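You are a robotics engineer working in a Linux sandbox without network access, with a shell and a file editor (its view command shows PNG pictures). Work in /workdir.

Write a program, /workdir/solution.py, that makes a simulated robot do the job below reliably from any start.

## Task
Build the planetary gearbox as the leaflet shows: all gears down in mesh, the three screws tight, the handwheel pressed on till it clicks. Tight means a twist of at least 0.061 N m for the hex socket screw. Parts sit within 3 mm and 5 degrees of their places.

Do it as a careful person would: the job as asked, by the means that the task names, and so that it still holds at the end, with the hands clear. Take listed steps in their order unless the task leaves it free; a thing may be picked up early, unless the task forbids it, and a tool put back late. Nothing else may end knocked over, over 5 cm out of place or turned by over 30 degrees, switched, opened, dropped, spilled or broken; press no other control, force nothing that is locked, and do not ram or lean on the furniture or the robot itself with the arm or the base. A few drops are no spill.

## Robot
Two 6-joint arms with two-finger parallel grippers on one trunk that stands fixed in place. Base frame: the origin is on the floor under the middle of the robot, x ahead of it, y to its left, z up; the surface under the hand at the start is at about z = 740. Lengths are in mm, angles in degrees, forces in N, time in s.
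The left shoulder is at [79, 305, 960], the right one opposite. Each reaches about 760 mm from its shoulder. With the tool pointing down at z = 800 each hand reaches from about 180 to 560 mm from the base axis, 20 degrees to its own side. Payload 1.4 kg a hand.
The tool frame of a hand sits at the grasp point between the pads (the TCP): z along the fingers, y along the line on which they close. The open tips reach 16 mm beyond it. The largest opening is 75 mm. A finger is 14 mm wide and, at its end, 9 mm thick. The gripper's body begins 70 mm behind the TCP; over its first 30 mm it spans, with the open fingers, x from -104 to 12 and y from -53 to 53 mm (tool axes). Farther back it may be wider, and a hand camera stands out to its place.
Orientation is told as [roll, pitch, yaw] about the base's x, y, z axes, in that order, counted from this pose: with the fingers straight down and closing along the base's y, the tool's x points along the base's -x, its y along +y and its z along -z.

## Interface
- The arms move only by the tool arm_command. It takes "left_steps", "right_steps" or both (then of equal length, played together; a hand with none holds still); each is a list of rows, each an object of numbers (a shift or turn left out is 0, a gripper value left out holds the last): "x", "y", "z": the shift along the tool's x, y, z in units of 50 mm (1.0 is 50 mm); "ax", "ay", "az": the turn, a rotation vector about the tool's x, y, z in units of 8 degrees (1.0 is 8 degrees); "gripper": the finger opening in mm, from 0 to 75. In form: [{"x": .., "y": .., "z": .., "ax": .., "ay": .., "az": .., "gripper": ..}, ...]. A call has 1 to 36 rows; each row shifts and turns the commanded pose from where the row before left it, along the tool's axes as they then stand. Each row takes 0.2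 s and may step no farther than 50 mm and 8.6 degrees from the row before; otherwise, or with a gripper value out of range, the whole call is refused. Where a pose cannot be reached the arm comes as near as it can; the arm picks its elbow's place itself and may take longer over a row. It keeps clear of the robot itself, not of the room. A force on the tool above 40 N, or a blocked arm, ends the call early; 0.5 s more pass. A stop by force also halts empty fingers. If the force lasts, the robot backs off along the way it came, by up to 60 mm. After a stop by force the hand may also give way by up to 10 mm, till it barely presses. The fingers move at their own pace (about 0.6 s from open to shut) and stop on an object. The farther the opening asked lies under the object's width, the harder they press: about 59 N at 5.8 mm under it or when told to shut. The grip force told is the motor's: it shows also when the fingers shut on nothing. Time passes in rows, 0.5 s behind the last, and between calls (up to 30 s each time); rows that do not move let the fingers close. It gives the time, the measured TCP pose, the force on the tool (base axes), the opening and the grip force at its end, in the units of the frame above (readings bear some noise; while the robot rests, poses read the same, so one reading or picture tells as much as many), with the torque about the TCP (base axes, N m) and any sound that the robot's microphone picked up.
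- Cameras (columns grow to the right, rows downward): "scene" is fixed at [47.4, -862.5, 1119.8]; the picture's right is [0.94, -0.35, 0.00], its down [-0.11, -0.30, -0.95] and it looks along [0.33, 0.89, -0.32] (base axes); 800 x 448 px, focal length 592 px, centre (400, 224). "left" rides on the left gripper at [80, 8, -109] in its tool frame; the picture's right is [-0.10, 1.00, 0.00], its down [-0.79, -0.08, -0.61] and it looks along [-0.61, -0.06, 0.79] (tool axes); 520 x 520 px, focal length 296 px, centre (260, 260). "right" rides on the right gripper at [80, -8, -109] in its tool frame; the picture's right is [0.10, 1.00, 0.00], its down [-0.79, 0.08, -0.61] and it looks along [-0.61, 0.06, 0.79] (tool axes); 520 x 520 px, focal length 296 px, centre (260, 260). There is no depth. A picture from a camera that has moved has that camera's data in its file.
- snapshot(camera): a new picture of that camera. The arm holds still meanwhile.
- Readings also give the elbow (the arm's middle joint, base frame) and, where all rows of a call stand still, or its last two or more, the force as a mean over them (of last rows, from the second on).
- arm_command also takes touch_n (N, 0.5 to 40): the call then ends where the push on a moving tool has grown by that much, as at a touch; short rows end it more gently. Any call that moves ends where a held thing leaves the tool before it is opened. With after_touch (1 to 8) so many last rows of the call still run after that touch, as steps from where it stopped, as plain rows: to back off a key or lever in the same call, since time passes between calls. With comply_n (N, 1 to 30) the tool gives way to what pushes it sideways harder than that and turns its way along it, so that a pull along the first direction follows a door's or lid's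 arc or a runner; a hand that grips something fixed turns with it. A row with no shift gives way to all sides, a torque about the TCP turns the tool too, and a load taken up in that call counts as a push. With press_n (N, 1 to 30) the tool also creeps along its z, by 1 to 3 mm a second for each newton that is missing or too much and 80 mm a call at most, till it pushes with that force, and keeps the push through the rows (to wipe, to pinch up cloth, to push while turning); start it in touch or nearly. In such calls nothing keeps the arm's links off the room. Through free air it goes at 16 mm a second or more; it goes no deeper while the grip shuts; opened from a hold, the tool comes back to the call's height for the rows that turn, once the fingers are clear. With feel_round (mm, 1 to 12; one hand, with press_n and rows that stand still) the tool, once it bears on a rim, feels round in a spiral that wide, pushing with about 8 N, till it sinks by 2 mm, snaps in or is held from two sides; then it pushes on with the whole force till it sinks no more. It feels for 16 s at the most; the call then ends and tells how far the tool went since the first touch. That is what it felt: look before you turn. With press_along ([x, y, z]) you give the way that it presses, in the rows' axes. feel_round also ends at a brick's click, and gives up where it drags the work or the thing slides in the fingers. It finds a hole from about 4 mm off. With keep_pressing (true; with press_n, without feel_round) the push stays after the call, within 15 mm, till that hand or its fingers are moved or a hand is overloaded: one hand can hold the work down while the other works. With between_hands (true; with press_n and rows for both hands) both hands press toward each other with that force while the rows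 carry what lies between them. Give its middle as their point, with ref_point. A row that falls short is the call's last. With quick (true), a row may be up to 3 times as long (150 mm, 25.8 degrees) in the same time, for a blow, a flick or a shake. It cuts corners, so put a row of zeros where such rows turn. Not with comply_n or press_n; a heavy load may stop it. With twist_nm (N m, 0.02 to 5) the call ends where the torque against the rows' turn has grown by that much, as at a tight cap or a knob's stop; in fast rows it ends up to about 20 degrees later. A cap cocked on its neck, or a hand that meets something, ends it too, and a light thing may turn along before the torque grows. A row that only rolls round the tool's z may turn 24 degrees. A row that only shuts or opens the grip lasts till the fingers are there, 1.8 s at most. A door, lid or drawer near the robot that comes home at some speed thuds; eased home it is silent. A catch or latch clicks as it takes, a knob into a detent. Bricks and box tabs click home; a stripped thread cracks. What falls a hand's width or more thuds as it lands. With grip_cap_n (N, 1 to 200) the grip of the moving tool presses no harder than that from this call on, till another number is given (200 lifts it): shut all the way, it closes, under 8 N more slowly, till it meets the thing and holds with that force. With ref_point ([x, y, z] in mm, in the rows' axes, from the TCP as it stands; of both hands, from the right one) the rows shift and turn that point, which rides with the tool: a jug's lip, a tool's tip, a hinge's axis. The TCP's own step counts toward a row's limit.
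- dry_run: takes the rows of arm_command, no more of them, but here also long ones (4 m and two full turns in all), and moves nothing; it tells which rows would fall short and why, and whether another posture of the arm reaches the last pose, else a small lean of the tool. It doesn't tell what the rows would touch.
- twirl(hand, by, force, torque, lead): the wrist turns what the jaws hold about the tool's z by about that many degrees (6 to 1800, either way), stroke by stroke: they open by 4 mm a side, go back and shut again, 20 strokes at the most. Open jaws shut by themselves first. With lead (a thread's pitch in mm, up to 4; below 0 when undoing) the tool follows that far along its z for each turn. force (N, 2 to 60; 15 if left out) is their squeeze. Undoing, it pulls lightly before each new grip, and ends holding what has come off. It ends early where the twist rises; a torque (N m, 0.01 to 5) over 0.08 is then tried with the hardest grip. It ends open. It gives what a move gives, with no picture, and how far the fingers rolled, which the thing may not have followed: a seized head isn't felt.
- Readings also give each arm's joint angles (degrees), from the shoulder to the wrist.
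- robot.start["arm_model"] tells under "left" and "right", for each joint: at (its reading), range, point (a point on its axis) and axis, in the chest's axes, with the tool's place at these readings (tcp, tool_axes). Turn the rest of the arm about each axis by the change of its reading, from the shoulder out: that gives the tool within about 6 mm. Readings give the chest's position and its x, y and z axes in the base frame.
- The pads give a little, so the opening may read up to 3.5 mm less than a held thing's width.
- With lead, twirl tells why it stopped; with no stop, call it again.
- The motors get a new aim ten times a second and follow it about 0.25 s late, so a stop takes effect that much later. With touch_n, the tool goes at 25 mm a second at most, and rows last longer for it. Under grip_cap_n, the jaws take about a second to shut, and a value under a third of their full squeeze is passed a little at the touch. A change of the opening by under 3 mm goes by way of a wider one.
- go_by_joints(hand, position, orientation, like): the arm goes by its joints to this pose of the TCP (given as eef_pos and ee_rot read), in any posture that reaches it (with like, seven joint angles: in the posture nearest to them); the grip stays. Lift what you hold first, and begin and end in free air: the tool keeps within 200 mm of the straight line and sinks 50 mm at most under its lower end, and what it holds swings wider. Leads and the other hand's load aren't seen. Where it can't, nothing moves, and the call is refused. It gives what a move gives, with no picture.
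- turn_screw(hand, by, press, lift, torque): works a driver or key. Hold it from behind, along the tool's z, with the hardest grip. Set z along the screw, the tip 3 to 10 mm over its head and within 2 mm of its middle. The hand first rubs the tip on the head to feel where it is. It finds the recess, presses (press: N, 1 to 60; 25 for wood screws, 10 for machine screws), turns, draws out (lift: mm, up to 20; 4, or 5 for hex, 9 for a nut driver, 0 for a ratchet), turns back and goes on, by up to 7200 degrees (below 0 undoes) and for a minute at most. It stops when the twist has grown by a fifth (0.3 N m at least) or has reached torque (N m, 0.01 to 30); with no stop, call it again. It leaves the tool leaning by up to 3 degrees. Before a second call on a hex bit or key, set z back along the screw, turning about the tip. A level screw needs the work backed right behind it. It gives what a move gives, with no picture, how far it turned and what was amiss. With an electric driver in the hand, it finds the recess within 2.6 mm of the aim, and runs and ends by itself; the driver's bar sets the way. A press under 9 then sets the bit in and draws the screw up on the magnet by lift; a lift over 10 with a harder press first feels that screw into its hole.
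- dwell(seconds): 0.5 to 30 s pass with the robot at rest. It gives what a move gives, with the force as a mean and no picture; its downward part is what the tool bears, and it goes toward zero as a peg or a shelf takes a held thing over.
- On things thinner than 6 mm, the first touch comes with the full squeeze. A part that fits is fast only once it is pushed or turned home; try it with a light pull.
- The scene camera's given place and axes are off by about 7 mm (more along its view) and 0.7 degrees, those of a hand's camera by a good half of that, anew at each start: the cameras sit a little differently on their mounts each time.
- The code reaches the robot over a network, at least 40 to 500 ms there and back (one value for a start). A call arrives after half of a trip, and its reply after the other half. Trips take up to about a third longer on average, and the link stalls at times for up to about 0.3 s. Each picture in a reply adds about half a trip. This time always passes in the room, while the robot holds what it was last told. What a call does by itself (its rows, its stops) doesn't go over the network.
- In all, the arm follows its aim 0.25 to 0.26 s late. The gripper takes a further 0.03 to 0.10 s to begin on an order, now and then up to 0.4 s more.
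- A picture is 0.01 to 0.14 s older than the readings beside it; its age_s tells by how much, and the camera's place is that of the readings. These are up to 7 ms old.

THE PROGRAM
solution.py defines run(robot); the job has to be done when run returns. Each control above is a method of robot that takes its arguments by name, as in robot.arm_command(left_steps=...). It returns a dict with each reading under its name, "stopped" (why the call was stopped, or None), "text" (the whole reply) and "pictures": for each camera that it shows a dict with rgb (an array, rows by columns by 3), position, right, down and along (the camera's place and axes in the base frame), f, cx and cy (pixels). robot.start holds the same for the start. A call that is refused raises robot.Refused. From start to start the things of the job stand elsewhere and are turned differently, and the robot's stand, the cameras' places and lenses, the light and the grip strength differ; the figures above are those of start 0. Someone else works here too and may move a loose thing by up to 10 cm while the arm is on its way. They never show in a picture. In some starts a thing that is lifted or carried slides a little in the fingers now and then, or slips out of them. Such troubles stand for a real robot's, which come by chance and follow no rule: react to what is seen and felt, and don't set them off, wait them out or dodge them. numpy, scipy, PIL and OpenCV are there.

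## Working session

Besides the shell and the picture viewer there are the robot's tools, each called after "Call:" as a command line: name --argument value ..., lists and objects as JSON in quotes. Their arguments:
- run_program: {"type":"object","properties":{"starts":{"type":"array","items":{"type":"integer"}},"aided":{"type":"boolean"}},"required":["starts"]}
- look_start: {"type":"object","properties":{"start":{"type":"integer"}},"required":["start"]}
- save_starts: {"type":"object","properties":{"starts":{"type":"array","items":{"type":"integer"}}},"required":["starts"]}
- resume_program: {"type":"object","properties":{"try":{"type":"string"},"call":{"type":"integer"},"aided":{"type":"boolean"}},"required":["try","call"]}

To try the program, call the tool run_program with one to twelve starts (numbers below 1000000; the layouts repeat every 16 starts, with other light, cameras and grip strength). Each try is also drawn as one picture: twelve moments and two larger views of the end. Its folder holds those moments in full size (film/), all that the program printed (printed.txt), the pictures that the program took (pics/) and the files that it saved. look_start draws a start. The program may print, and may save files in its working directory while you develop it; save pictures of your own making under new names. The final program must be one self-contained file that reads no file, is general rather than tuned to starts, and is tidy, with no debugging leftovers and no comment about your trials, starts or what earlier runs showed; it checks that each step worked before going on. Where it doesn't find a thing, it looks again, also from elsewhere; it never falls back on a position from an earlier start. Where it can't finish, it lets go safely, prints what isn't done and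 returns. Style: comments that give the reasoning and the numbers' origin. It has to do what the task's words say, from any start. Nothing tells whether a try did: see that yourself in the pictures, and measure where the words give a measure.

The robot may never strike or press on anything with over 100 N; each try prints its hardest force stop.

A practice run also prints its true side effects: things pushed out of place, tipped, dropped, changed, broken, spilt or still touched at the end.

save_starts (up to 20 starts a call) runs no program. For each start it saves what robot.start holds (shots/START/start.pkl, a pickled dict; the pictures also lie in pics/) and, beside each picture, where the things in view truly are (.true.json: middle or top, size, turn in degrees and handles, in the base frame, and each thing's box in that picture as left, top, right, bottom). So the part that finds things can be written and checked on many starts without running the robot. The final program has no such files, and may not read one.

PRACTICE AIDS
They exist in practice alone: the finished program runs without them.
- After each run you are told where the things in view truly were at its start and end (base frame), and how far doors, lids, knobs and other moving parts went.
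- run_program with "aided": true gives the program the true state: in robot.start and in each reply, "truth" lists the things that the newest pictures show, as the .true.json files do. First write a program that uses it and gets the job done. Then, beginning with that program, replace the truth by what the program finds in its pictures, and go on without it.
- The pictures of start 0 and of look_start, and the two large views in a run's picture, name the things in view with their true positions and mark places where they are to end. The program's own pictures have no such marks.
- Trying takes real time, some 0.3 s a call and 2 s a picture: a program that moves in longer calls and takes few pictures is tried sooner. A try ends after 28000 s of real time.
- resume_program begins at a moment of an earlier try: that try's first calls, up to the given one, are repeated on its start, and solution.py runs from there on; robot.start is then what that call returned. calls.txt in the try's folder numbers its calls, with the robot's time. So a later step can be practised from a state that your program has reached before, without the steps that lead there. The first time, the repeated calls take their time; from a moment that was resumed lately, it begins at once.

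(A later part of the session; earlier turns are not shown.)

```bash
cd /workdir; cat > dev/lib0.py <<'E'
import numpy as np, cv2, pickle, time
from scipy.spatial.transform import Rotation as Rot
R0=np.diag([-1.,1,-1])
def rpy2R(r): return Rot.from_euler('xyz',r,degrees=True).as_matrix()@R0
def R2rpy(R): return Rot.from_matrix(R@R0).as_euler('xyz',degrees=True)
class Arm:
    def __init__(s,robot,h):
        s.r=robot;s.h=h;s.last=robot.start
        s.p=np.array(robot.start[h+'_eef_pos']);s.R=rpy2R(robot.start[h+'_ee_rot'])
    def rows(s,p,R,step=30,ang=8,g=None,n=None):
        p=np.array(p,float)
        rv=Rot.from_matrix(s.R.T@R).as_rotvec()
        n=n or max(1,int(np.ceil(max(np.linalg.norm(p-s.p)/step,np.degrees(np.linalg.norm(rv))/ang))))
        rows=[];Rc=s.R
        for i in range(n):
            d=Rc.T@(p-s.p)/n/50; a=np.degrees(rv)/n/8
            row=dict(x=d[0],y=d[1],z=d[2],ax=a[0],ay=a[1],az=a[2])
            row={k:float(v) for k,v in row.items()}
            if g is not None: row['gripper']=float(g)
            rows.append(row);Rc=Rc@Rot.from_rotvec(rv/n).as_matrix()
        s.p=p;s.R=R
        return rows
    def go(s,p,rpy,step=30,g=None,n=None,**kw):
        rows=s.rows(p,rpy2R(rpy),step,g=g,n=n)
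        t=time.time()
        r=s.r.arm_command(**{s.h+'_steps':rows},**kw);s.last=r
        print(s.h,'cmd',np.round(p,1),rpy,'->',r[s.h+'_eef_pos'],r[s.h+'_ee_rot'],'F',r[s.h+'_force'],r['stopped'],list(r['pictures']),'t',r['time_s'],round(time.time()-t,1))
        return r
E
cat dev/lib0.py > solution.py; cat >> solution.py <<'E'
def run(robot):
    print([m for m in dir(robot) if not m.startswith('_')])
    A=Arm(robot,'right');B=Arm(robot,'left')
    log=[]
    r=B.go([300,330,960],[0,0,0]); print(r['text']); print(r.keys()); print(r.get('truth'))
    r=A.go([330,-130,960],[0,0,0])
    r=A.go([480,-130,960],[0,-20,0])
    r=A.go([560,-130,930],[0,-25,0])
    r=A.go([560,-40,930],[0,-25,0])
    r=A.go([560,-220,930],[0,-25,0])
    r=A.go([408,-127,900],[0,0,0])
    r=A.go([408,-127,830],[0,0,0])
    r=A.go([408,-127,800],[0,0,0])
    r=A.go([408,-127,800],[0,0,0])
    r=A.go([408,-127,800],[0,0,0],g=0,n=5)
    r=A.go([408,-127,800],[0,0,90],g=75)
    r=A.go([408,-127,800],[0,0,0])
    r=A.go([408,-127,850],[0,0,0])
    r=A.go([470,-260,850],[0,0,0])
    r=A.go([470,-260,800],[0,0,0])
    r=robot.snapshot(camera='right'); print(r['text'],r.keys())
    r=robot.dwell(seconds=1); print(r['text'])
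    r=robot.dry_run(right_steps=[dict(x=-4.)]); print(r)
E
```

```text
(no output)
```

Call:
run_program --starts '[1]' --aided true

```text
start 1: the program ran to its end; ended at 29 s after 19 calls; force stops 0; side effects: none; picture: runs/003_start1/film.png
truly, at the start (base frame, mm): gearbox base middle [408.0, -127.0, 754.0], turned -94.0 degrees; ball bearing middle [485.0, -244.0, 761.0], turned -90.0 degrees; planet gear middle [379.0, 258.0, 747.0], turned -116.0 degrees; ball bearing middle [457.0, -285.0, 755.0], turned -86.0 degrees; planet gear middle [575.0, 200.0, 747.0], turned -175.0 degrees; ball bearing middle [470.0, -350.0, 755.0], turned -88.0 degrees; planet gear middle [534.0, 137.0, 747.0], turned 127.0 degrees; sun gear middle [543.0, -255.0, 759.0], turned -139.0 degrees; ring gear middle [350.0, 53.0, 747.0], turned 61.0 degrees; three-armed keeper middle [502.0, 5.0, 744.0], turned -180.0 degrees; hex socket screw middle [530.0, -140.0, 747.0], turned -85.0 degrees; hex socket screw middle [461.0, -450.0, 747.0], turned -52.0 degrees; hex socket screw middle [379.0, -247.0, 747.0], turned -123.0 degrees; handwheel middle [327.0, -299.0, 748.0], turned 128.0 degrees; tee handle hex key middle [470.0, -391.0, 813.0], turned 0.0 degrees; planetary gearbox leaflet middle [711.0, -130.0, 873.0], turned -92.0 degrees
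truly, at the end (base frame, mm): gearbox base middle [408.0, -127.0, 754.0], turned -94.0 degrees; ball bearing middle [485.0, -244.0, 761.0], turned -90.0 degrees; planet gear middle [379.0, 258.0, 747.0], turned -116.0 degrees; ball bearing middle [445.0, -256.0, 755.0], turned -100.0 degrees; planet gear middle [575.0, 200.0, 747.0], turned -175.0 degrees; ball bearing middle [470.0, -350.0, 755.0], turned -88.0 degrees; planet gear middle [534.0, 137.0, 747.0], turned 127.0 degrees; sun gear middle [543.0, -255.0, 759.0], turned -139.0 degrees; ring gear middle [350.0, 53.0, 747.0], turned 61.0 degrees; three-armed keeper middle [502.0, 5.0, 744.0], turned -180.0 degrees; hex socket screw middle [530.0, -140.0, 747.0], turned -85.0 degrees; hex socket screw middle [461.0, -450.0, 747.0], turned -52.0 degrees; hex socket screw middle [379.0, -247.0, 747.0], turned -123.0 degrees; handwheel middle [327.0, -299.0, 748.0], turned 128.0 degrees; tee handle hex key middle [470.0, -391.0, 813.0], turned 0.0 degrees; model plinth middle [421.0, 412.0, 749.0], turned -90.0 degrees
, 'right hand would fall short': "row 1 (row 1: the arm can't take that pose from this posture; short by 124.0 mm and 0.0 degrees; no clear posture reaches the last pose from here)", 'truth': [{'name': 'gearbox base', 'centre': [408.0, -127.0, 754.0], 'size': [132.0, 132.0, 28.0], 'yaw': -94.0, 'tilt': 0, 'foot_top_z': [740.0, 768.0]}, {'name': 'ball bearing', 'centre': [485.0, -244.0, 761.0], 'size': [22.0, 22.0, 7.0], 'yaw': -90.0, 'tilt': 0, 'foot_top_z': [758.0, 765.0]}, {'name': 'planet gear', 'centre': [379.0, 258.0, 747.0], 'size': [39.0, 39.0, 14.0], 'yaw': -116.0, 'tilt': 0, 'foot_top_z': [740.0, 754.0]}, {'name': 'ball bearing', 'centre': [445.0, -256.0, 755.0], 'size': [22.0, 22.0, 7.0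], 'yaw': -100.0, 'tilt': 0, 'foot_top_z': [752.0, 759.0]}, {'name': 'planet gear', 'centre': [575.0, 200.0, 747.0], 'size': [39.0, 39.0, 14.0], 'yaw': -175.0, 'tilt': 0, 'foot_top_z': [740.0, 754.0]}, {'name': 'ball bearing', 'centre': [470.0, -350.0, 755.0], 'size': [22.0, 22.0, 7.0], 'yaw': -88.0, 'tilt': 0, 'foot_top_z': [752.0, 759.0]}, {'name': 'planet gear', 'centre': [534.0, 137.0, 747.0], 'size': [39.0, 39.0, 14.0], 'yaw': 127.0, 'tilt': 0, 'foot_top_z': [740.0, 754.0]}, {'name': 'sun gear', 'centre': [543.0, -255.0, 759.0], 'size': [27.0, 27.0, 38.0], 'yaw': -139.0, 'tilt': 0, 'foot_top_z': [740.0, 778.0]}, {'name': 'ring gear', 'centre': [350.0, 53.0, 747.0], 'size': [114.0, 114.0, 15.0], 'yaw': 61.0, 'tilt': 0, 'foot_top_z': [740.0, 755.0]}, {'name': 'three-armed keeper', 'centre': [502.0, 5.0, 744.0], 'size': [96.0, 85.0, 8.0], 'yaw': -180.0, 'tilt': 0, 'foot_top_z': [740.0, 748.0]}, {'name': 'hex socket screw', 'centre': [530.0, -140.0, 747.0], 'size': [8.0, 8.0, 15.0], 'yaw': -85.0, 'tilt': 0, 'foot_top_z': [740.0, 755.0]}, {'name': 'hex socket screw', 'centre': [461.0, -450.0, 747.0], 'size': [8.0, 8.0, 15.0], 'yaw': -52.0, 'tilt': 0, 'foot_top_z': [740.0, 755.0]}, {'name': 'hex socket screw', 'centre': [379.0, -247.0, 747.0], 'size': [8.0, 8.0, 15.0], 'yaw': -123.0, 'tilt': 0, 'foot_top_z': [740.0, 755.0]}, {'name': 'handwheel', 'centre': [327.0, -299.0, 748.0], 'size': [34.0, 34.0, 16.0], 'yaw': 128.0, 'tilt': 0, 'foot_top_z': [740.0, 756.0]}, {'name': 'tee handle hex key', 'centre': [470.0, -391.0, 813.0], 'size': [72.0, 20.0, 122.0], 'yaw': 0.0, 'tilt': 1, 'foot_top_z': [751.0, 875.0]}, {'name': 'model plinth', 'centre': [421.0, 412.0, 749.0], 'size': [190.0, 104.0, 18.0], 'yaw': -90.0, 'tilt': 0, 'foot_top_z': [740.0, 758.0]}], 'pictures': {}}
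```

```bash
cd /workdir; R=runs/003_start1; ls $R $R/pics | head -80; cat $R/calls.txt; cut -c1-400 $R/printed.txt
```

```text
runs/003_start1:
calls.txt
film
film.png
pics
printed.txt
solution.py

runs/003_start1/pics:
000_left.json
000_left.png
000_right.json
000_right.png
000_scene.json
000_scene.png
021_right.json
021_right.png
1 2.6 s arm_command
2 4.0 s arm_command
3 5.7 s arm_command
4 7.0 s arm_command
5 8.2 s arm_command
6 10.1 s arm_command
7 12.2 s arm_command
8 13.4 s arm_command
9 14.2 s arm_command
10 15.1 s arm_command
11 17.2 s arm_command
12 20.3 s arm_command
13 23.3 s arm_command
14 24.4 s arm_command
15 26.0 s arm_command
16 27.0 s arm_command
17 27.2 s snapshot
18 28.9 s dwell
19 29.0 s dry_run
['Refused', 'start']
left cmd [300 330 960] [0, 0, 0] -> [297.0, 330.9, 959.5] [0.5, 0.1, -0.1] F [-1.8, 0.0, -0.1] None [] t 2.6 1.8
time_s: 2.6
left_eef_pos: [297.0, 330.9, 959.5]
left_ee_rot: [0.5, 0.1, -0.1]
left_force: [-1.8, 0.0, -0.1]
left_moment: [0.0, -0.01, 0.05]
left_opening: 74.8
left_finger_force: 0.1
left_joint angles: [-6.0, 2.6, 0.0, 106.6, 70.8, 90.5, -6.0]
left_elbow: [91.9, 304.9, 1224.5]
right_eef_pos: [333.0, -209.7, 956.2]
right_ee_rot: [0.5, 0.0, 0.0]
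right_force: [-0.8, -0.2, -0.3]
right_moment: [-0.01, 0.0, 0.02]
right_opening: 75.0
right_finger_force: 0.0
right_joint angles: [15.6, 12.6, 0.0, 95.9, 71.3, 89.5, 15.6]
right_elbow: [135.2, -279.1, 1217.8]
left joints allow a turn about the tool's z of: [120.0, -130.0]
chest position: [0.1, 0.0, 960.0]
chest axes: [[1.0, 0.0, 0.0], [0.0, 1.0, 0.0], [0.0, 0.0, 1.0]]
dict_keys(['stopped', 'text', 'time_s', 'left_eef_pos', 'left_ee_rot', 'left_force', 'left_moment', 'left_opening', 'left_finger_force', 'left_joint angles', 'left_elbow', 'right_eef_pos', 'right_ee_rot', 'right_force', 'right_moment', 'right_opening', 'right_finger_force', 'right_joint angles', 'right_elbow', "left joints allow a turn about the tool's z of", 'chest position', 'chest axes', 'truth
[{'name': 'gearbox base', 'centre': [408.0, -127.0, 754.0], 'size': [132.0, 132.0, 28.0], 'yaw': -94.0, 'tilt': 0, 'foot_top_z': [740.0, 768.0]}, {'name': 'ball bearing', 'centre': [485.0, -244.0, 761.0], 'size': [22.0, 22.0, 7.0], 'yaw': -90.0, 'tilt': 0, 'foot_top_z': [758.0, 765.0]}, {'name': 'planet gear', 'centre': [379.0, 258.0, 747.0], 'size': [39.0, 39.0, 14.0], 'yaw': -116.0, 'tilt': 0, '
right cmd [ 330 -130  960] [0, 0, 0] -> [329.3, -130.9, 960.5] [0.7, 0.0, 0.0] F [-3.5, -4.1, -2.5] None [] t 4.0 0.9
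right cmd [ 480 -130  960] [0, -20, 0] -> [474.4, -128.9, 961.8] [0.2, -19.1, -0.2] F [-4.0, -0.5, -1.2] None [] t 5.7 1.3
right cmd [ 560 -130  930] [0, -25, 0] -> [553.2, -127.9, 934.6] [0.4, -24.4, 0.1] F [-8.0, -2.6, -1.4] None [] t 7.0 1.7
right cmd [560 -40 930] [0, -25, 0] -> [554.0, -71.3, 924.7] [-0.3, -23.6, 0.7] F [2.0, 0.2, 0.7] None [] t 8.2 0.9
right cmd [ 560 -220  930] [0, -25, 0] -> [553.7, -249.6, 920.8] [-0.5, -23.3, 0.0] F [-1.6, -1.1, -1.3] None [] t 10.1 1.0
right cmd [ 408 -127  900] [0, 0, 0] -> [412.0, -155.8, 897.0] [-0.6, -0.4, 0.1] F [1.5, 0.0, -0.8] None [] t 12.2 1.2
right cmd [ 408 -127  830] [0, 0, 0] -> [410.3, -155.8, 835.8] [-0.4, -1.0, 0.1] F [-0.2, -0.3, 1.8] None [] t 13.4 1.5
right cmd [ 408 -127  800] [0, 0, 0] -> [408.2, -156.1, 804.2] [-0.2, -0.7, 0.0] F [2.7, 0.3, -0.4] None [] t 14.2 0.8
right cmd [ 408 -127  800] [0, 0, 0] -> [408.1, -156.1, 804.0] [-0.2, -0.7, 0.0] F [-0.3, -0.5, 0.6] None [] t 15.1 0.6
right cmd [ 408 -127  800] [0, 0, 0] -> [406.9, -156.6, 802.4] [-0.3, -0.6, 0.0] F [0.0, -0.9, 0.4] None [] t 17.2 1.3
right cmd [ 408 -127  800] [0, 0, 90] -> [406.8, -157.4, 796.4] [0.6, 0.6, 89.5] F [3.7, 1.5, -0.7] None [] t 20.3 2.7
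right cmd [ 408 -127  800] [0, 0, 0] -> [407.2, -154.4, 799.5] [-0.1, -0.1, 0.6] F [1.5, 1.3, -0.4] None [] t 23.3 2.5
right cmd [ 408 -127  850] [0, 0, 0] -> [405.1, -156.2, 844.1] [-0.3, 0.5, 0.4] F [0.0, 0.4, -1.0] None [] t 24.4 1.4
right cmd [ 470 -260  850] [0, 0, 0] -> [468.0, -287.9, 852.3] [-0.4, -0.6, -0.2] F [-5.2, 0.0, -0.6] None [] t 26.0 1.5
right cmd [ 470 -260  800] [0, 0, 0] -> [471.4, -288.9, 809.0] [-0.5, -1.0, -0.2] F [0.4, 0.5, 1.3] None [] t 27.0 1.1
taken dict_keys(['stopped', 'text', 'taken', 'truth', 'pictures'])
time_s: 28.9
left_eef_pos: [298.6, 331.6, 959.9]
left_ee_rot: [0.4, 0.0, 0.1]
left_force: [-1.9, -1.1, -0.8]
left_mean force: [-1.59, -0.28, -0.36]
left_moment: [0.05, 0.05, 0.0]
left_opening: 74.8
left_finger_force: 0.0
left_joint angles: [-6.2, 2.9, 0.0, 106.2, 70.8, 90.4, -6.0]
left_elbow: [91.2, 302.0, 1224.0]
right_eef_pos: [471.5, -288.8, 808.9]
right_ee_rot: [-0.4, -1.0, -0.2]
right_force: [-0.3, 0.4, 1.9]
right_mean force: [0.16, 0.2, 1.0]
right_moment: [-0.05, 0.05, -0.01]
right_opening: 75.2
right_finger_force: 0.0
right_joint angles: [1.6, 47.6, 0.0, 76.6, 54.8, 90.5, 1.7]
right_elbow: [277.2, -294.1, 1137.2]
chest position: [0.1, 0.0, 960.0]
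chest axes: [[1.0, 0.0, 0.0], [0.0, 1.0, 0.0], [0.0, 0.0, 1.0]]
{'stopped': None, 'text': "right hand would fall short: row 1 (row 1: the arm can't take that pose from this posture; short by 124.0 mm and 0.0 degrees; no clear posture reaches the last pose from here)", 'right hand would fall short': "row 1 (row 1: the arm can't take that pose from this posture; short by 124.0 mm and 0.0 degrees; no clear posture reaches the last pose from here)", 'truth': [{'na
```

View /workdir/runs/003_start1/film.png

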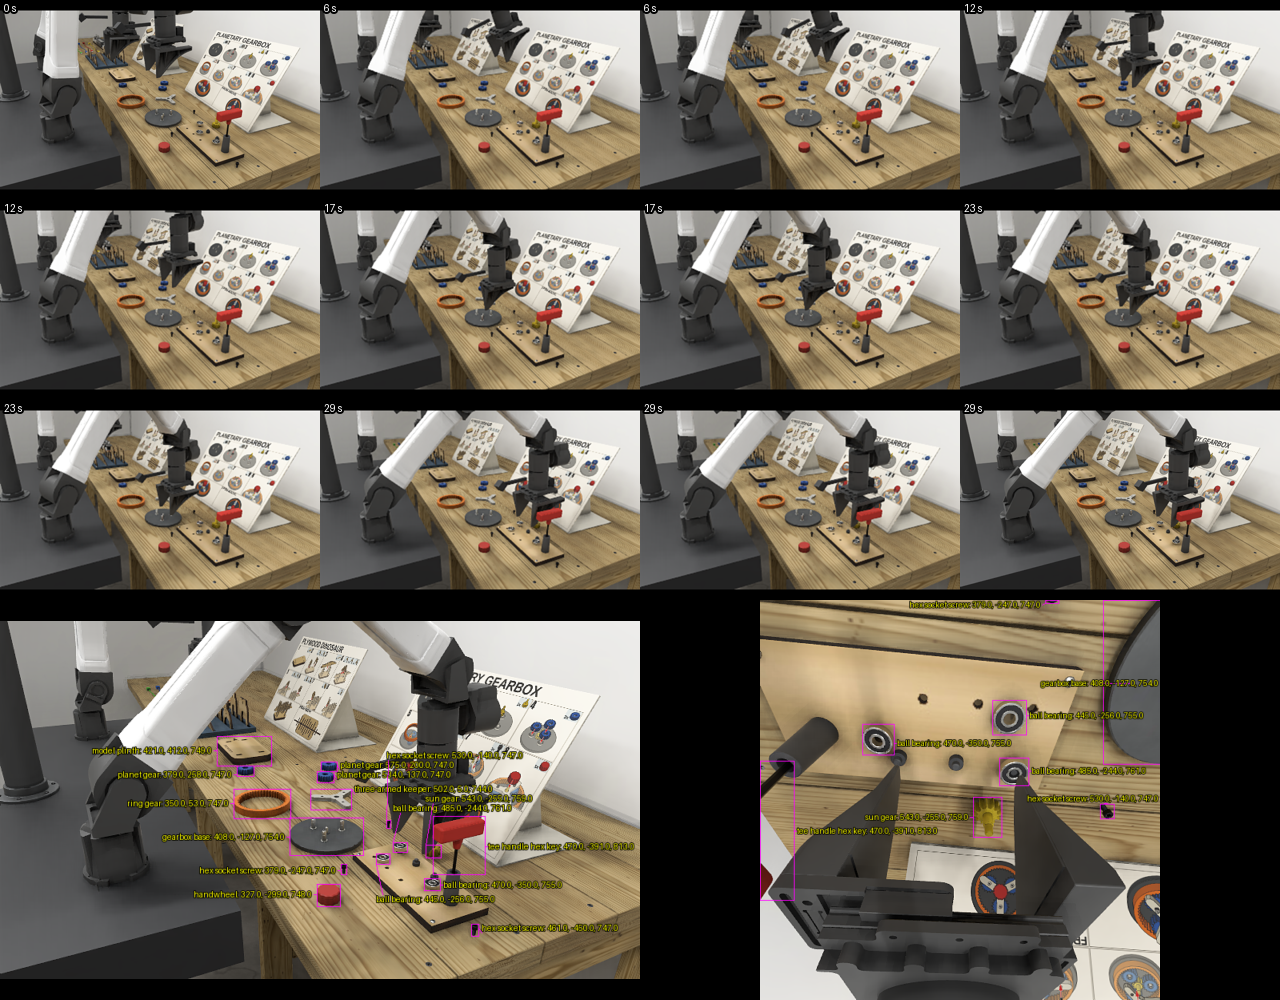

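```bash
cd /workdir; cat dev/lib0.py > solution.py; cat >> solution.py <<'E'
def run(robot):
    A=Arm(robot,'right');B=Arm(robot,'left')
    log=[]
    def snap(c='right'):
        s=robot.snapshot(camera=c); log.append((A.last,s))
    r=B.go([300,330,960],[0,0,0])
    r=A.go([330,-130,960],[0,0,0]);snap()
    r=A.go([480,-130,960],[0,-20,0]);snap()
    r=A.go([560,-130,940],[0,-35,0]);snap()
    r=A.go([570,-220,940],[0,-35,0]);snap()
    r=A.go([590,-250,900],[0,-30,0]);snap()
    r=A.go([580,-160,900],[0,-30,0]);snap()
    r=A.go([408,-127,900],[0,0,0]);snap()
    r=A.go([408,-127,830],[0,0,0]);snap()
    r=A.go([408,-127,800],[0,0,0]);snap()
    r=A.go([408,-127,800],[0,0,0],g=0,n=5);snap()
    r=A.go([408,-127,800],[0,0,0],g=30,n=5);snap()
    r=A.go([408,-127,800],[0,0,90],g=75);snap()
    r=A.go([408,-127,800],[0,0,0])
    r=A.go([440,-127,790],[0,0,0]);snap()
    r=A.go([440,-127,850],[0,0,0])
    r=A.go([470,-260,850],[0,0,0])
    r=A.go([470,-260,800],[0,0,0]);snap()
    r=A.go([379,-247,800],[0,0,0])
    r=A.go([379,-247,780],[0,0,0]);snap()
    r=A.go([327,-299,790],[0,0,0]);snap()
    r=A.go([327,-299,850],[0,0,0])
    r=A.go([350,53,850],[0,0,0])
    r=A.go([350,53,790],[0,0,0]);snap()
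    r=A.go([350,53,850],[0,0,0])
    r=A.go([330,-200,950],[0,0,0])
    r=B.go([502,5,850],[0,0,0])
    r=B.go([502,5,790],[0,0,0]);snap('left')
    r=B.go([534,137,790],[0,0,0]);snap('left')
    pickle.dump(log,open('log.pkl','wb'))
E
```

```text
(no output)
```

Call:
run_program --starts '[1]'

```text
start 1: the program ran to its end; ended at 52 s after 48 calls; force stops 0; side effects: none; picture: runs/004_start1/film.png
truly, at the start (base frame, mm): gearbox base middle [408.0, -127.0, 754.0], turned -94.0 degrees; ball bearing middle [485.0, -244.0, 761.0], turned -90.0 degrees; planet gear middle [379.0, 258.0, 747.0], turned -116.0 degrees; ball bearing middle [457.0, -285.0, 755.0], turned -86.0 degrees; planet gear middle [575.0, 200.0, 747.0], turned -175.0 degrees; ball bearing middle [470.0, -350.0, 755.0], turned -88.0 degrees; planet gear middle [534.0, 137.0, 747.0], turned 127.0 degrees; sun gear middle [543.0, -255.0, 759.0], turned -139.0 degrees; ring gear middle [350.0, 53.0, 747.0], turned 61.0 degrees; three-armed keeper middle [502.0, 5.0, 744.0], turned -180.0 degrees; hex socket screw middle [530.0, -140.0, 747.0], turned -85.0 degrees; hex socket screw middle [461.0, -450.0, 747.0], turned -52.0 degrees; hex socket screw middle [379.0, -247.0, 747.0], turned -123.0 degrees; handwheel middle [327.0, -299.0, 748.0], turned 128.0 degrees; tee handle hex key middle [470.0, -391.0, 813.0], turned 0.0 degrees; planetary gearbox leaflet middle [711.0, -130.0, 873.0], turned -92.0 degrees
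truly, at the end (base frame, mm): gearbox base middle [408.0, -127.0, 754.0], turned -94.0 degrees; ball bearing middle [485.0, -244.0, 761.0], turned -90.0 degrees; planet gear middle [379.0, 258.0, 747.0], turned -116.0 degrees; ball bearing middle [457.0, -285.0, 755.0], turned -86.0 degrees; planet gear middle [575.0, 200.0, 747.0], turned -175.0 degrees; ball bearing middle [470.0, -350.0, 755.0], turned -88.0 degrees; planet gear middle [534.0, 137.0, 747.0], turned 127.0 degrees; sun gear middle [543.0, -255.0, 759.0], turned -139.0 degrees; ring gear middle [350.0, 53.0, 747.0], turned 61.0 degrees; three-armed keeper middle [502.0, 5.0, 744.0], turned -180.0 degrees; hex socket screw middle [530.0, -140.0, 747.0], turned -85.0 degrees; hex socket screw middle [461.0, -450.0, 747.0], turned -52.0 degrees; hex socket screw middle [379.0, -247.0, 747.0], turned -123.0 degrees; handwheel middle [327.0, -299.0, 748.0], turned 128.0 degrees; model plinth middle [421.0, 412.0, 749.0], turned -90.0 degrees; tee handle hex key middle [470.0, -391.0, 813.0], turned 0.0 degrees
] F [4.8, 2.3, 1.7] None [] t 14.0 1.6
right cmd [ 408 -127  830] [0, 0, 0] -> [409.4, -126.6, 835.6] [-0.3, -0.9, 0.2] F [-0.3, -0.6, 0.5] None [] t 15.4 1.2
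right cmd [ 408 -127  800] [0, 0, 0] -> [410.1, -126.9, 806.0] [-0.3, -0.8, 0.1] F [0.5, -0.2, 0.9] None [] t 16.5 0.8
right cmd [ 408 -127  800] [0, 0, 0] -> [409.6, -126.4, 804.8] [-0.1, -0.7, 0.1] F [-0.1, -0.6, 2.0] None [] t 18.7 1.5
right cmd [ 408 -127  800] [0, 0, 0] -> [409.9, -126.4, 804.1] [0.0, -0.8, 0.0] F [1.4, 0.8, 0.7] None [] t 20.8 1.7
right cmd [ 408 -127  800] [0, 0, 90] -> [407.9, -130.3, 795.9] [0.7, 0.6, 89.2] F [0.1, 0.4, -0.1] None [] t 24.0 2.6
right cmd [ 408 -127  800] [0, 0, 0] -> [407.0, -125.1, 799.6] [0.0, -0.1, 0.9] F [1.5, 0.3, 1.2] None [] t 27.3 2.4
right cmd [ 440 -127  790] [0, 0, 0] -> [438.3, -126.6, 792.4] [0.2, -0.6, 0.0] F [-4.1, -1.3, 0.4] None [] t 28.3 0.8
right cmd [ 440 -127  850] [0, 0, 0] -> [436.4, -127.6, 843.9] [-0.4, 0.6, 0.0] F [0.1, -0.6, -0.6] None [] t 29.6 0.8
right cmd [ 470 -260  850] [0, 0, 0] -> [468.4, -260.6, 848.7] [-0.4, 0.0, -0.1] F [-1.0, -0.6, 0.0] None [] t 31.2 1.6
right cmd [ 470 -260  800] [0, 0, 0] -> [473.2, -261.5, 808.2] [-0.4, -0.9, 0.0] F [0.6, 0.6, 1.3] None [] t 32.3 0.6
right cmd [ 379 -247  800] [0, 0, 0] -> [377.8, -251.2, 797.8] [-0.4, 0.3, 0.0] F [3.7, 0.4, -0.5] None [] t 34.0 0.9
right cmd [ 379 -247  780] [0, 0, 0] -> [381.2, -248.6, 785.0] [-0.2, -1.0, 0.0] F [-0.7, -0.6, 1.5] None [] t 34.8 0.6
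right cmd [ 327 -299  790] [0, 0, 0] -> [327.6, -298.2, 788.1] [-0.5, 0.4, 0.0] F [2.2, 1.1, -1.7] None [] t 36.2 0.7
right cmd [ 327 -299  850] [0, 0, 0] -> [324.2, -298.6, 846.1] [-0.5, 0.5, 0.0] F [-0.9, 0.1, -1.7] None [] t 37.5 0.6
right cmd [350  53 850] [0, 0, 0] -> [350.9, 51.2, 852.8] [0.6, -0.2, 0.1] F [-5.0, -5.1, -0.2] None [] t 40.5 1.8
right cmd [350  53 790] [0, 0, 0] -> [351.3, 53.3, 796.9] [0.9, -0.5, 0.1] F [0.2, -0.3, 1.9] None [] t 41.6 1.3
right cmd [350  53 850] [0, 0, 0] -> [347.5, 50.3, 839.1] [-0.6, 1.0, 0.0] F [4.4, 2.4, -1.3] None [] t 43.0 1.2
right cmd [ 330 -200  950] [0, 0, 0] -> [332.2, -197.4, 948.3] [0.0, -0.5, -0.1] F [2.5, 1.1, 0.2] None [] t 45.7 1.9
left cmd [502   5 850] [0, 0, 0] -> [495.0, 45.4, 870.5] [-3.6, -6.5, 0.1] F [-6.5, 3.9, -2.7] None [] t 48.7 3.0
left cmd [502   5 790] [0, 0, 0] -> [460.8, 62.9, 791.8] [1.3, 2.7, -0.1] F [7.8, -4.4, -2.1] None [] t 49.8 0.7
left cmd [534 137 790] [0, 0, 0] -> [498.2, 189.0, 801.6] [0.3, 0.8, 0.2] F [5.1, 0.2, -0.8] None [] t 51.6 1.3
```

```bash
cd /workdir; R=runs/004_start1; ls $R $R/pics/*.png; head -9 $R/printed.txt; cat > dev/mont.py <<'E'
import sys,cv2,numpy as np,os
# usage: mont.py out cols scale files...
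out,cols,sc=sys.argv[1],int(sys.argv[2]),float(sys.argv[3])
ims=[]
for f in sys.argv[4:]:
    im=cv2.imread(f); im=cv2.resize(im,None,fx=sc,fy=sc,interpolation=cv2.INTER_CUBIC if sc>1 else cv2.INTER_AREA)
    cv2.putText(im,os.path.basename(f)[:-4],(5,18),0,0.55,(0,255,255),2); ims.append(im)
h=max(i.shape[0] for i in ims);w=max(i.shape[1] for i in ims)
ims=[cv2.copyMakeBorder(i,0,h-i.shape[0],0,w-i.shape[1],0) for i in ims]
while len(ims)%cols: ims.append(np.zeros_like(ims[0]))
cv2.imwrite(out,np.vstack([np.hstack(ims[i:i+cols]) for i in range(0,len(ims),cols)]))
E
python3 - <<'E'
import cv2,glob,numpy as np
fs=sorted(glob.glob('/workdir/runs/004_start1/pics/*_right.png'))[1:7]
ims=[cv2.imread(f)[::-1,::-1] for f in fs]
cv2.imwrite('/workdir/view/a.png',np.vstack([np.hstack(ims[:3]),np.hstack(ims[3:])]))
E
```

```text
runs/004_start1/pics/000_left.png
runs/004_start1/pics/000_right.png
runs/004_start1/pics/000_scene.png
runs/004_start1/pics/003_right.png
runs/004_start1/pics/006_right.png
runs/004_start1/pics/008_right.png
runs/004_start1/pics/010_right.png
runs/004_start1/pics/012_right.png
runs/004_start1/pics/015_right.png
runs/004_start1/pics/017_right.png
runs/004_start1/pics/019_right.png
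runs/004_start1/pics/021_right.png
runs/004_start1/pics/024_right.png
runs/004_start1/pics/026_right.png
runs/004_start1/pics/029_right.png
runs/004_start1/pics/032_right.png
runs/004_start1/pics/037_right.png
runs/004_start1/pics/041_right.png
runs/004_start1/pics/043_right.png
runs/004_start1/pics/048_right.png
runs/004_start1/pics/054_left.png
runs/004_start1/pics/057_left.png

runs/004_start1:
calls.txt
film
film.png
log.pkl
pics
printed.txt
solution.py
left cmd [300 330 960] [0, 0, 0] -> [297.0, 330.9, 959.5] [0.5, 0.1, -0.1] F [-1.8, 0.0, -0.1] None [] t 2.6 2.1
right cmd [ 330 -130  960] [0, 0, 0] -> [329.7, -131.3, 960.5] [0.7, 0.0, 0.1] F [-2.7, -3.3, -2.1] None [] t 3.9 1.2
right cmd [ 480 -130  960] [0, -20, 0] -> [475.0, -129.3, 961.3] [0.3, -19.1, 0.0] F [-5.3, -2.4, -2.5] None [] t 5.7 1.4
right cmd [ 560 -130  940] [0, -35, 0] -> [558.4, -126.5, 950.7] [1.1, -35.5, -0.4] F [-2.1, -1.4, 0.6] None [] t 7.2 1.0
right cmd [ 570 -220  940] [0, -35, 0] -> [567.9, -218.7, 935.5] [-0.3, -34.2, 0.0] F [4.0, 1.6, 0.9] None [] t 8.8 1.0
right cmd [ 590 -250  900] [0, -30, 0] -> [586.5, -249.4, 904.9] [-0.5, -30.7, 0.0] F [-4.5, -0.9, -1.6] None [] t 10.1 1.0
right cmd [ 580 -160  900] [0, -30, 0] -> [579.7, -161.2, 905.1] [0.4, -30.3, 0.1] F [-0.2, 0.4, 1.3] None [] t 11.9 1.7
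right cmd [ 408 -127  900] [0, 0, 0] -> [412.0, -126.1, 895.3] [-0.5, -0.2, 0.2] F [4.8, 2.3, 1.7] None [] t 14.0 1.6
right cmd [ 408 -127  830] [0, 0, 0] -> [409.4, -126.6, 835.6] [-0.3, -0.9, 0.2] F [-0.3, -0.6, 0.5] None [] t 15.4 1.2
```

View /workdir/view/a.png

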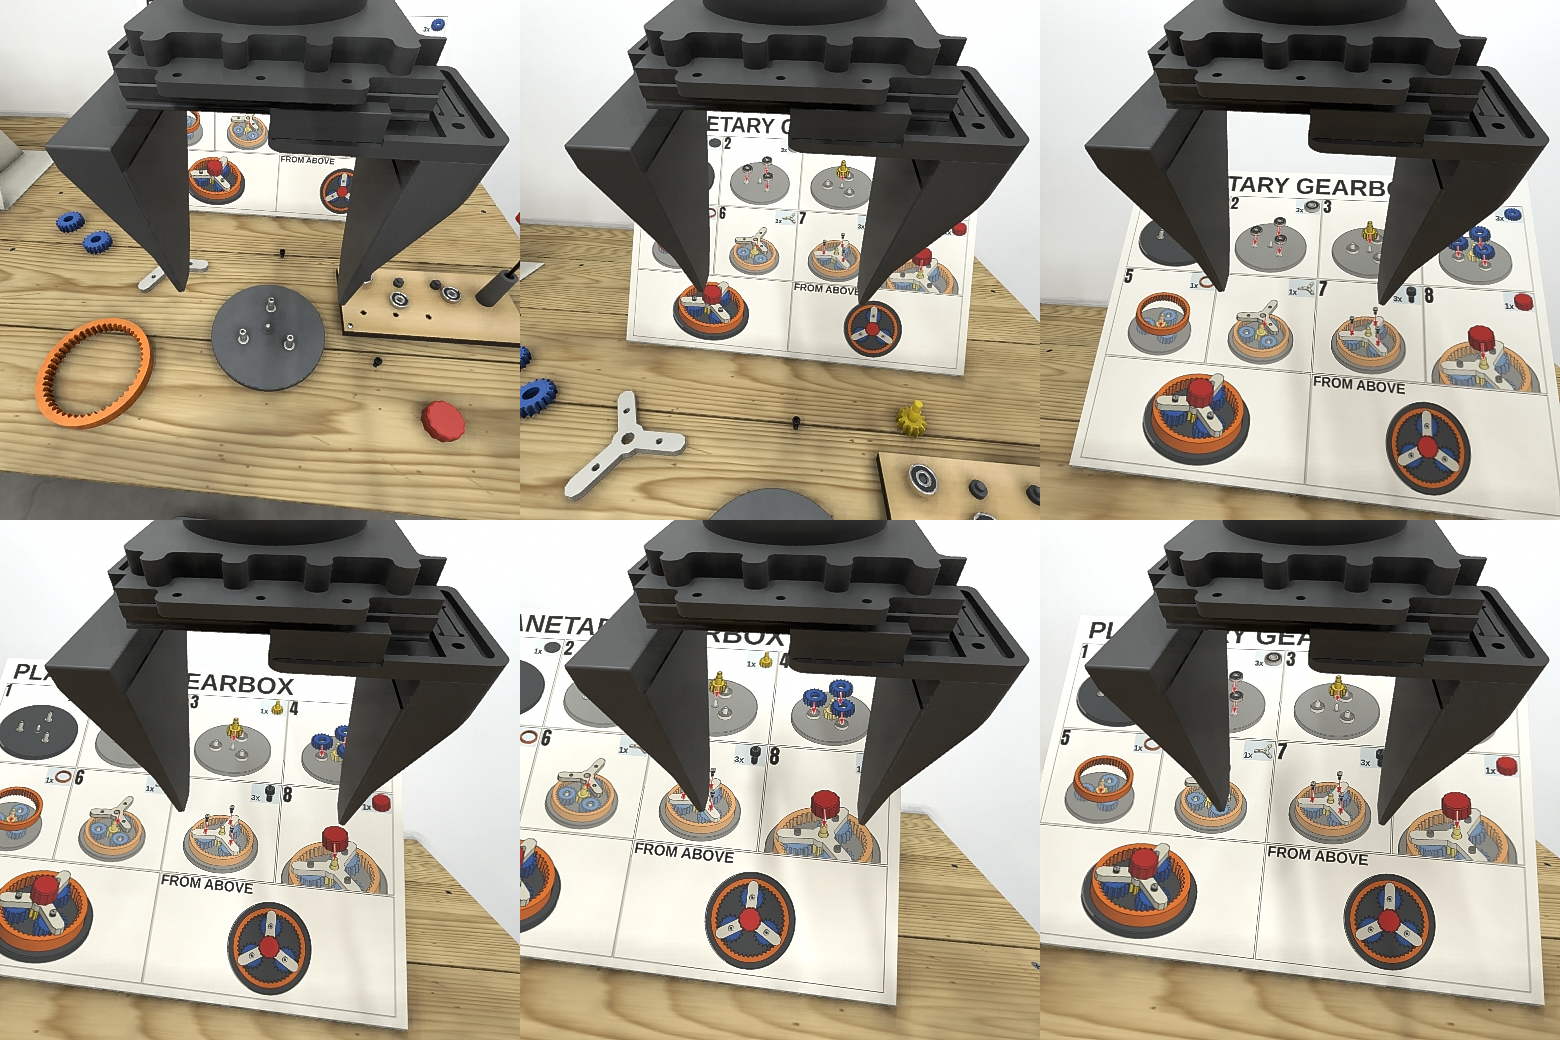

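```bash
cd /workdir; python3 - <<'E'
import cv2,glob,numpy as np
P='/workdir/runs/004_start1/pics/'
def crop(n,cx,cy,w=130,sc=4):
    im=cv2.imread(P+n+'.png')
    im=cv2.getRectSubPix(im,(w,w),(cx,cy))
    return cv2.resize(im,None,fx=520/w,fy=520/w,interpolation=cv2.INTER_CUBIC)[::-1,::-1]
fs=['019_right','021_right','024_right','026_right','029_right','032_right','037_right','041_right','043_right','048_right','054_left','057_left']
ims=[cv2.imread(P+f+'.png')[::-1,::-1] for f in fs]
cv2.imwrite('/workdir/view/a.png',np.vstack([np.hstack(ims[i:i+4]) for i in (0,4,8)]))
E
```

```text
(no output)
```

View /workdir/view/a.png

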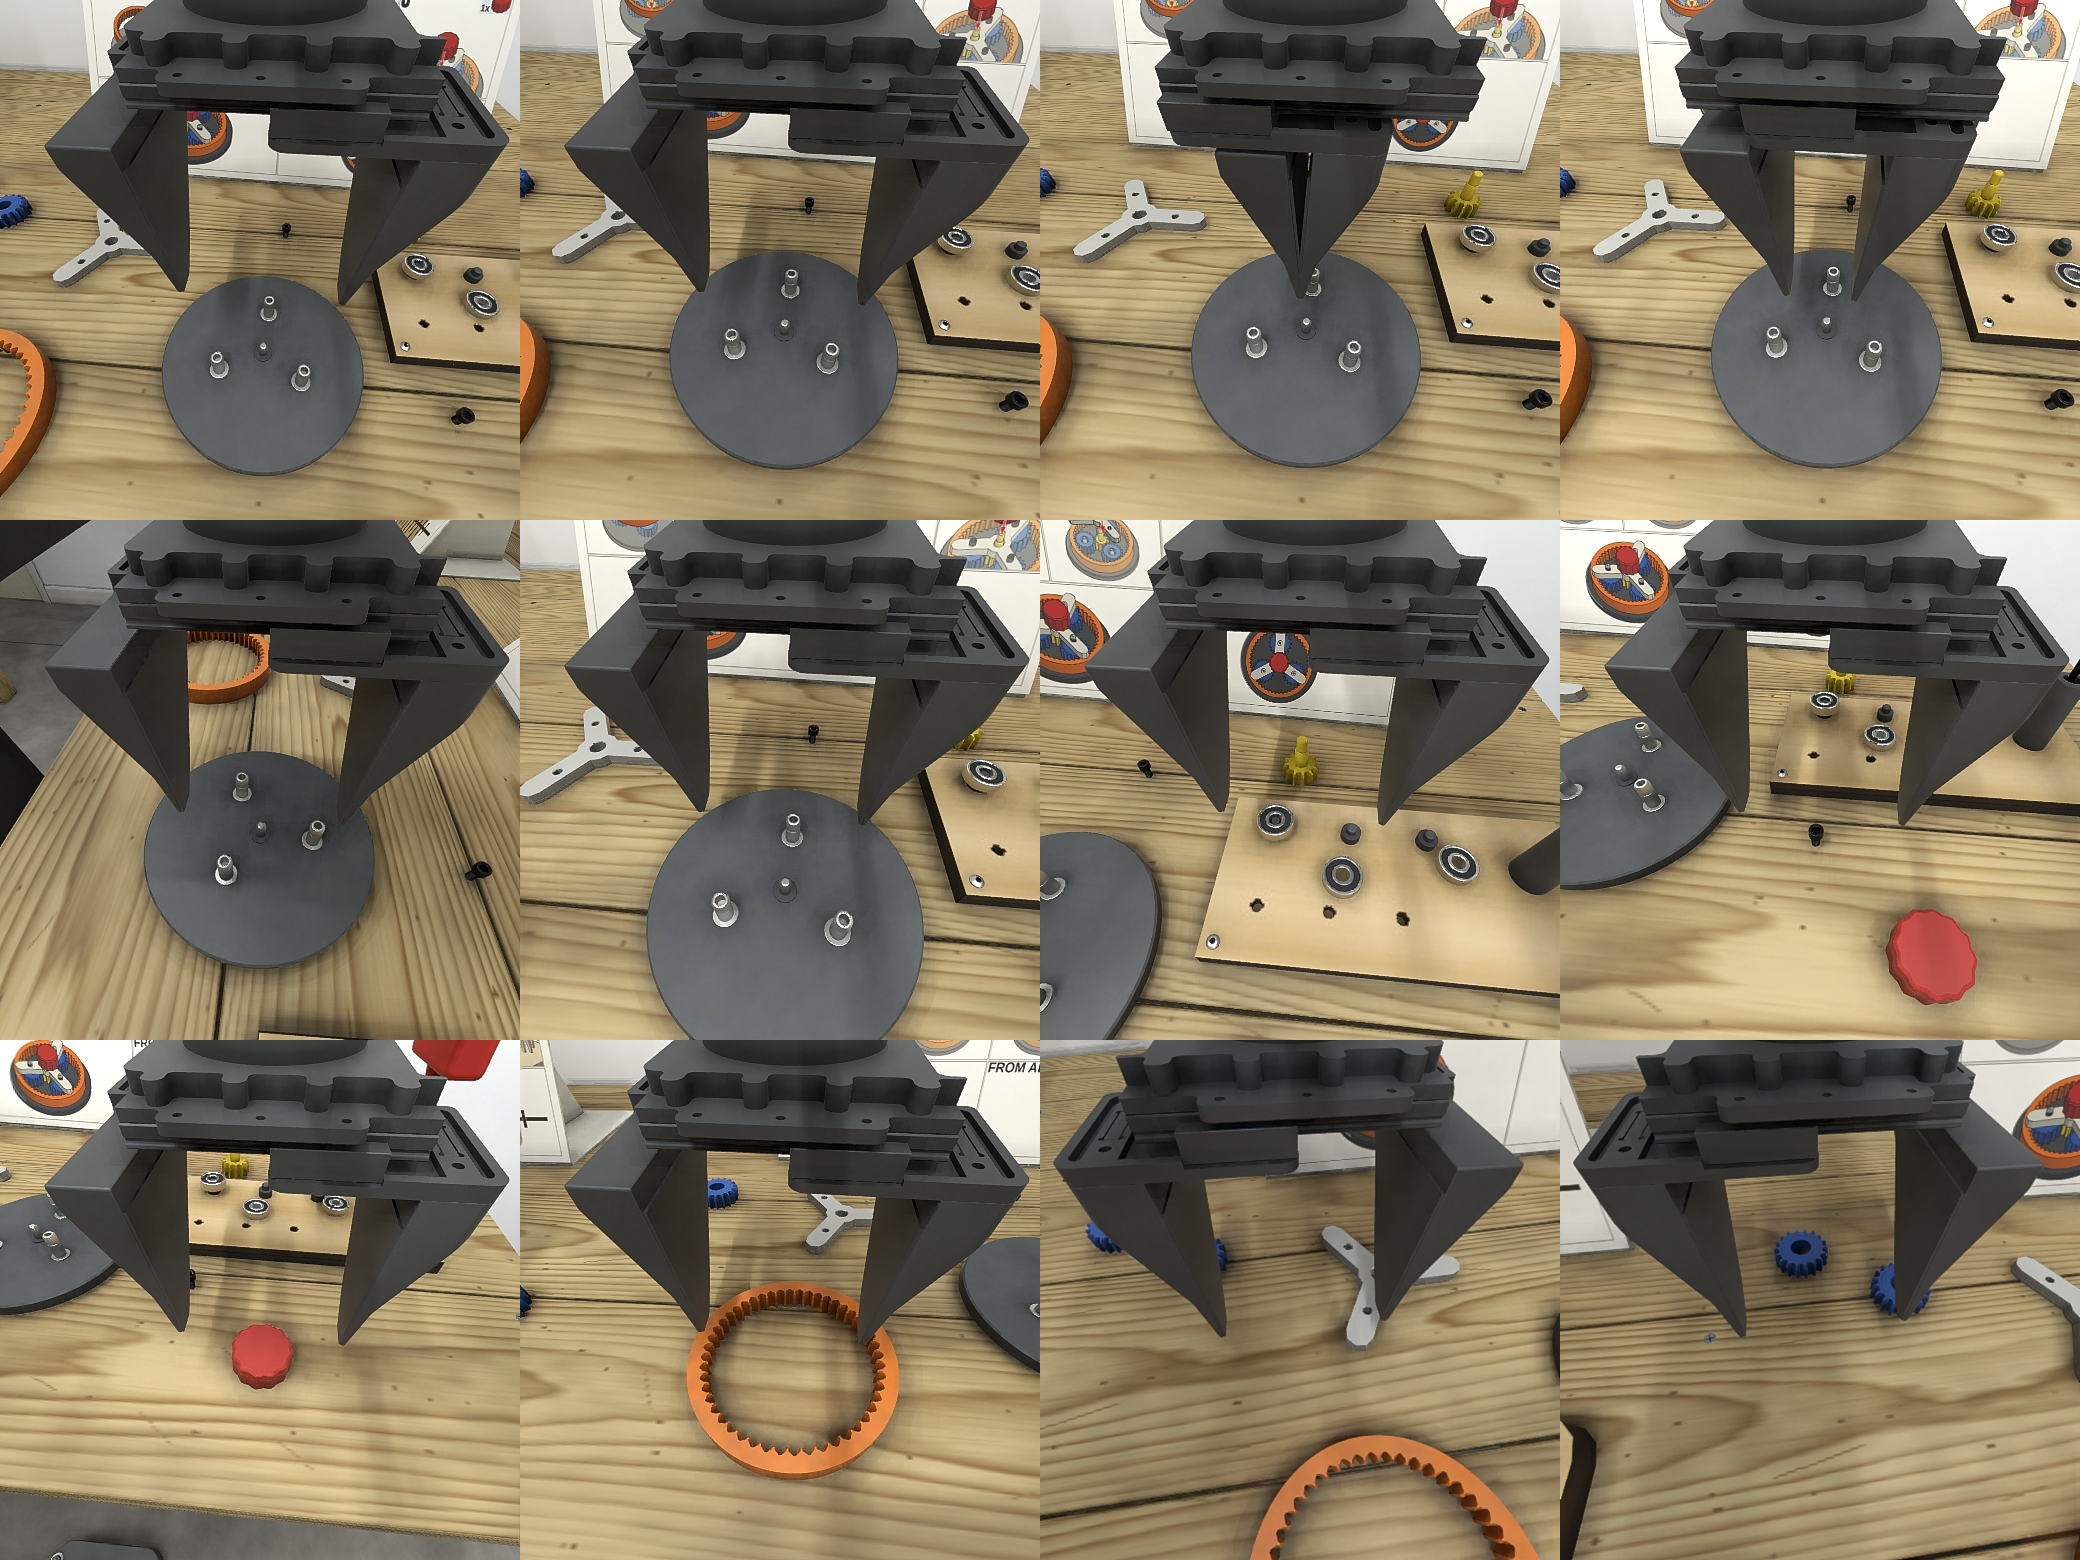

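```bash
cd /workdir; cat > dev/zoom.py <<'E'
import sys,cv2,numpy as np
# usage: zoom.py out cols size  file:cx:cy:w ...   (coordinates in the picture turned by 180 degrees)
out,cols,S=sys.argv[1],int(sys.argv[2]),int(sys.argv[3])
ims=[]
for a in sys.argv[4:]:
    f,cx,cy,w=a.split(':');w=int(w)
    im=cv2.imread(f)
    if 'scene' not in f: im=np.ascontiguousarray(im[::-1,::-1])
    im=cv2.getRectSubPix(im,(w,w),(float(cx),float(cy)))
    ims.append(cv2.resize(im,(S,S),interpolation=cv2.INTER_CUBIC))
while len(ims)%cols: ims.append(np.zeros_like(ims[0]))
cv2.imwrite(out,np.vstack([np.hstack(ims[i:i+cols]) for i in range(0,len(ims),cols)]))
E
P=runs/004_start1/pics; python3 dev/zoom.py view/a.png 3 480 $P/032_right.png:265:360:170 $P/037_right.png:261:240:70 $P/037_right.png:290:330:140 $P/041_right.png:256:315:40 $P/024_right.png:425:195:70 $P/057_left.png:241:215:80 $P/015_right.png:350:320:170 $P/015_right.png:115:380:130 $P/006_right.png:110:445:140
```

```text
(no output)
```

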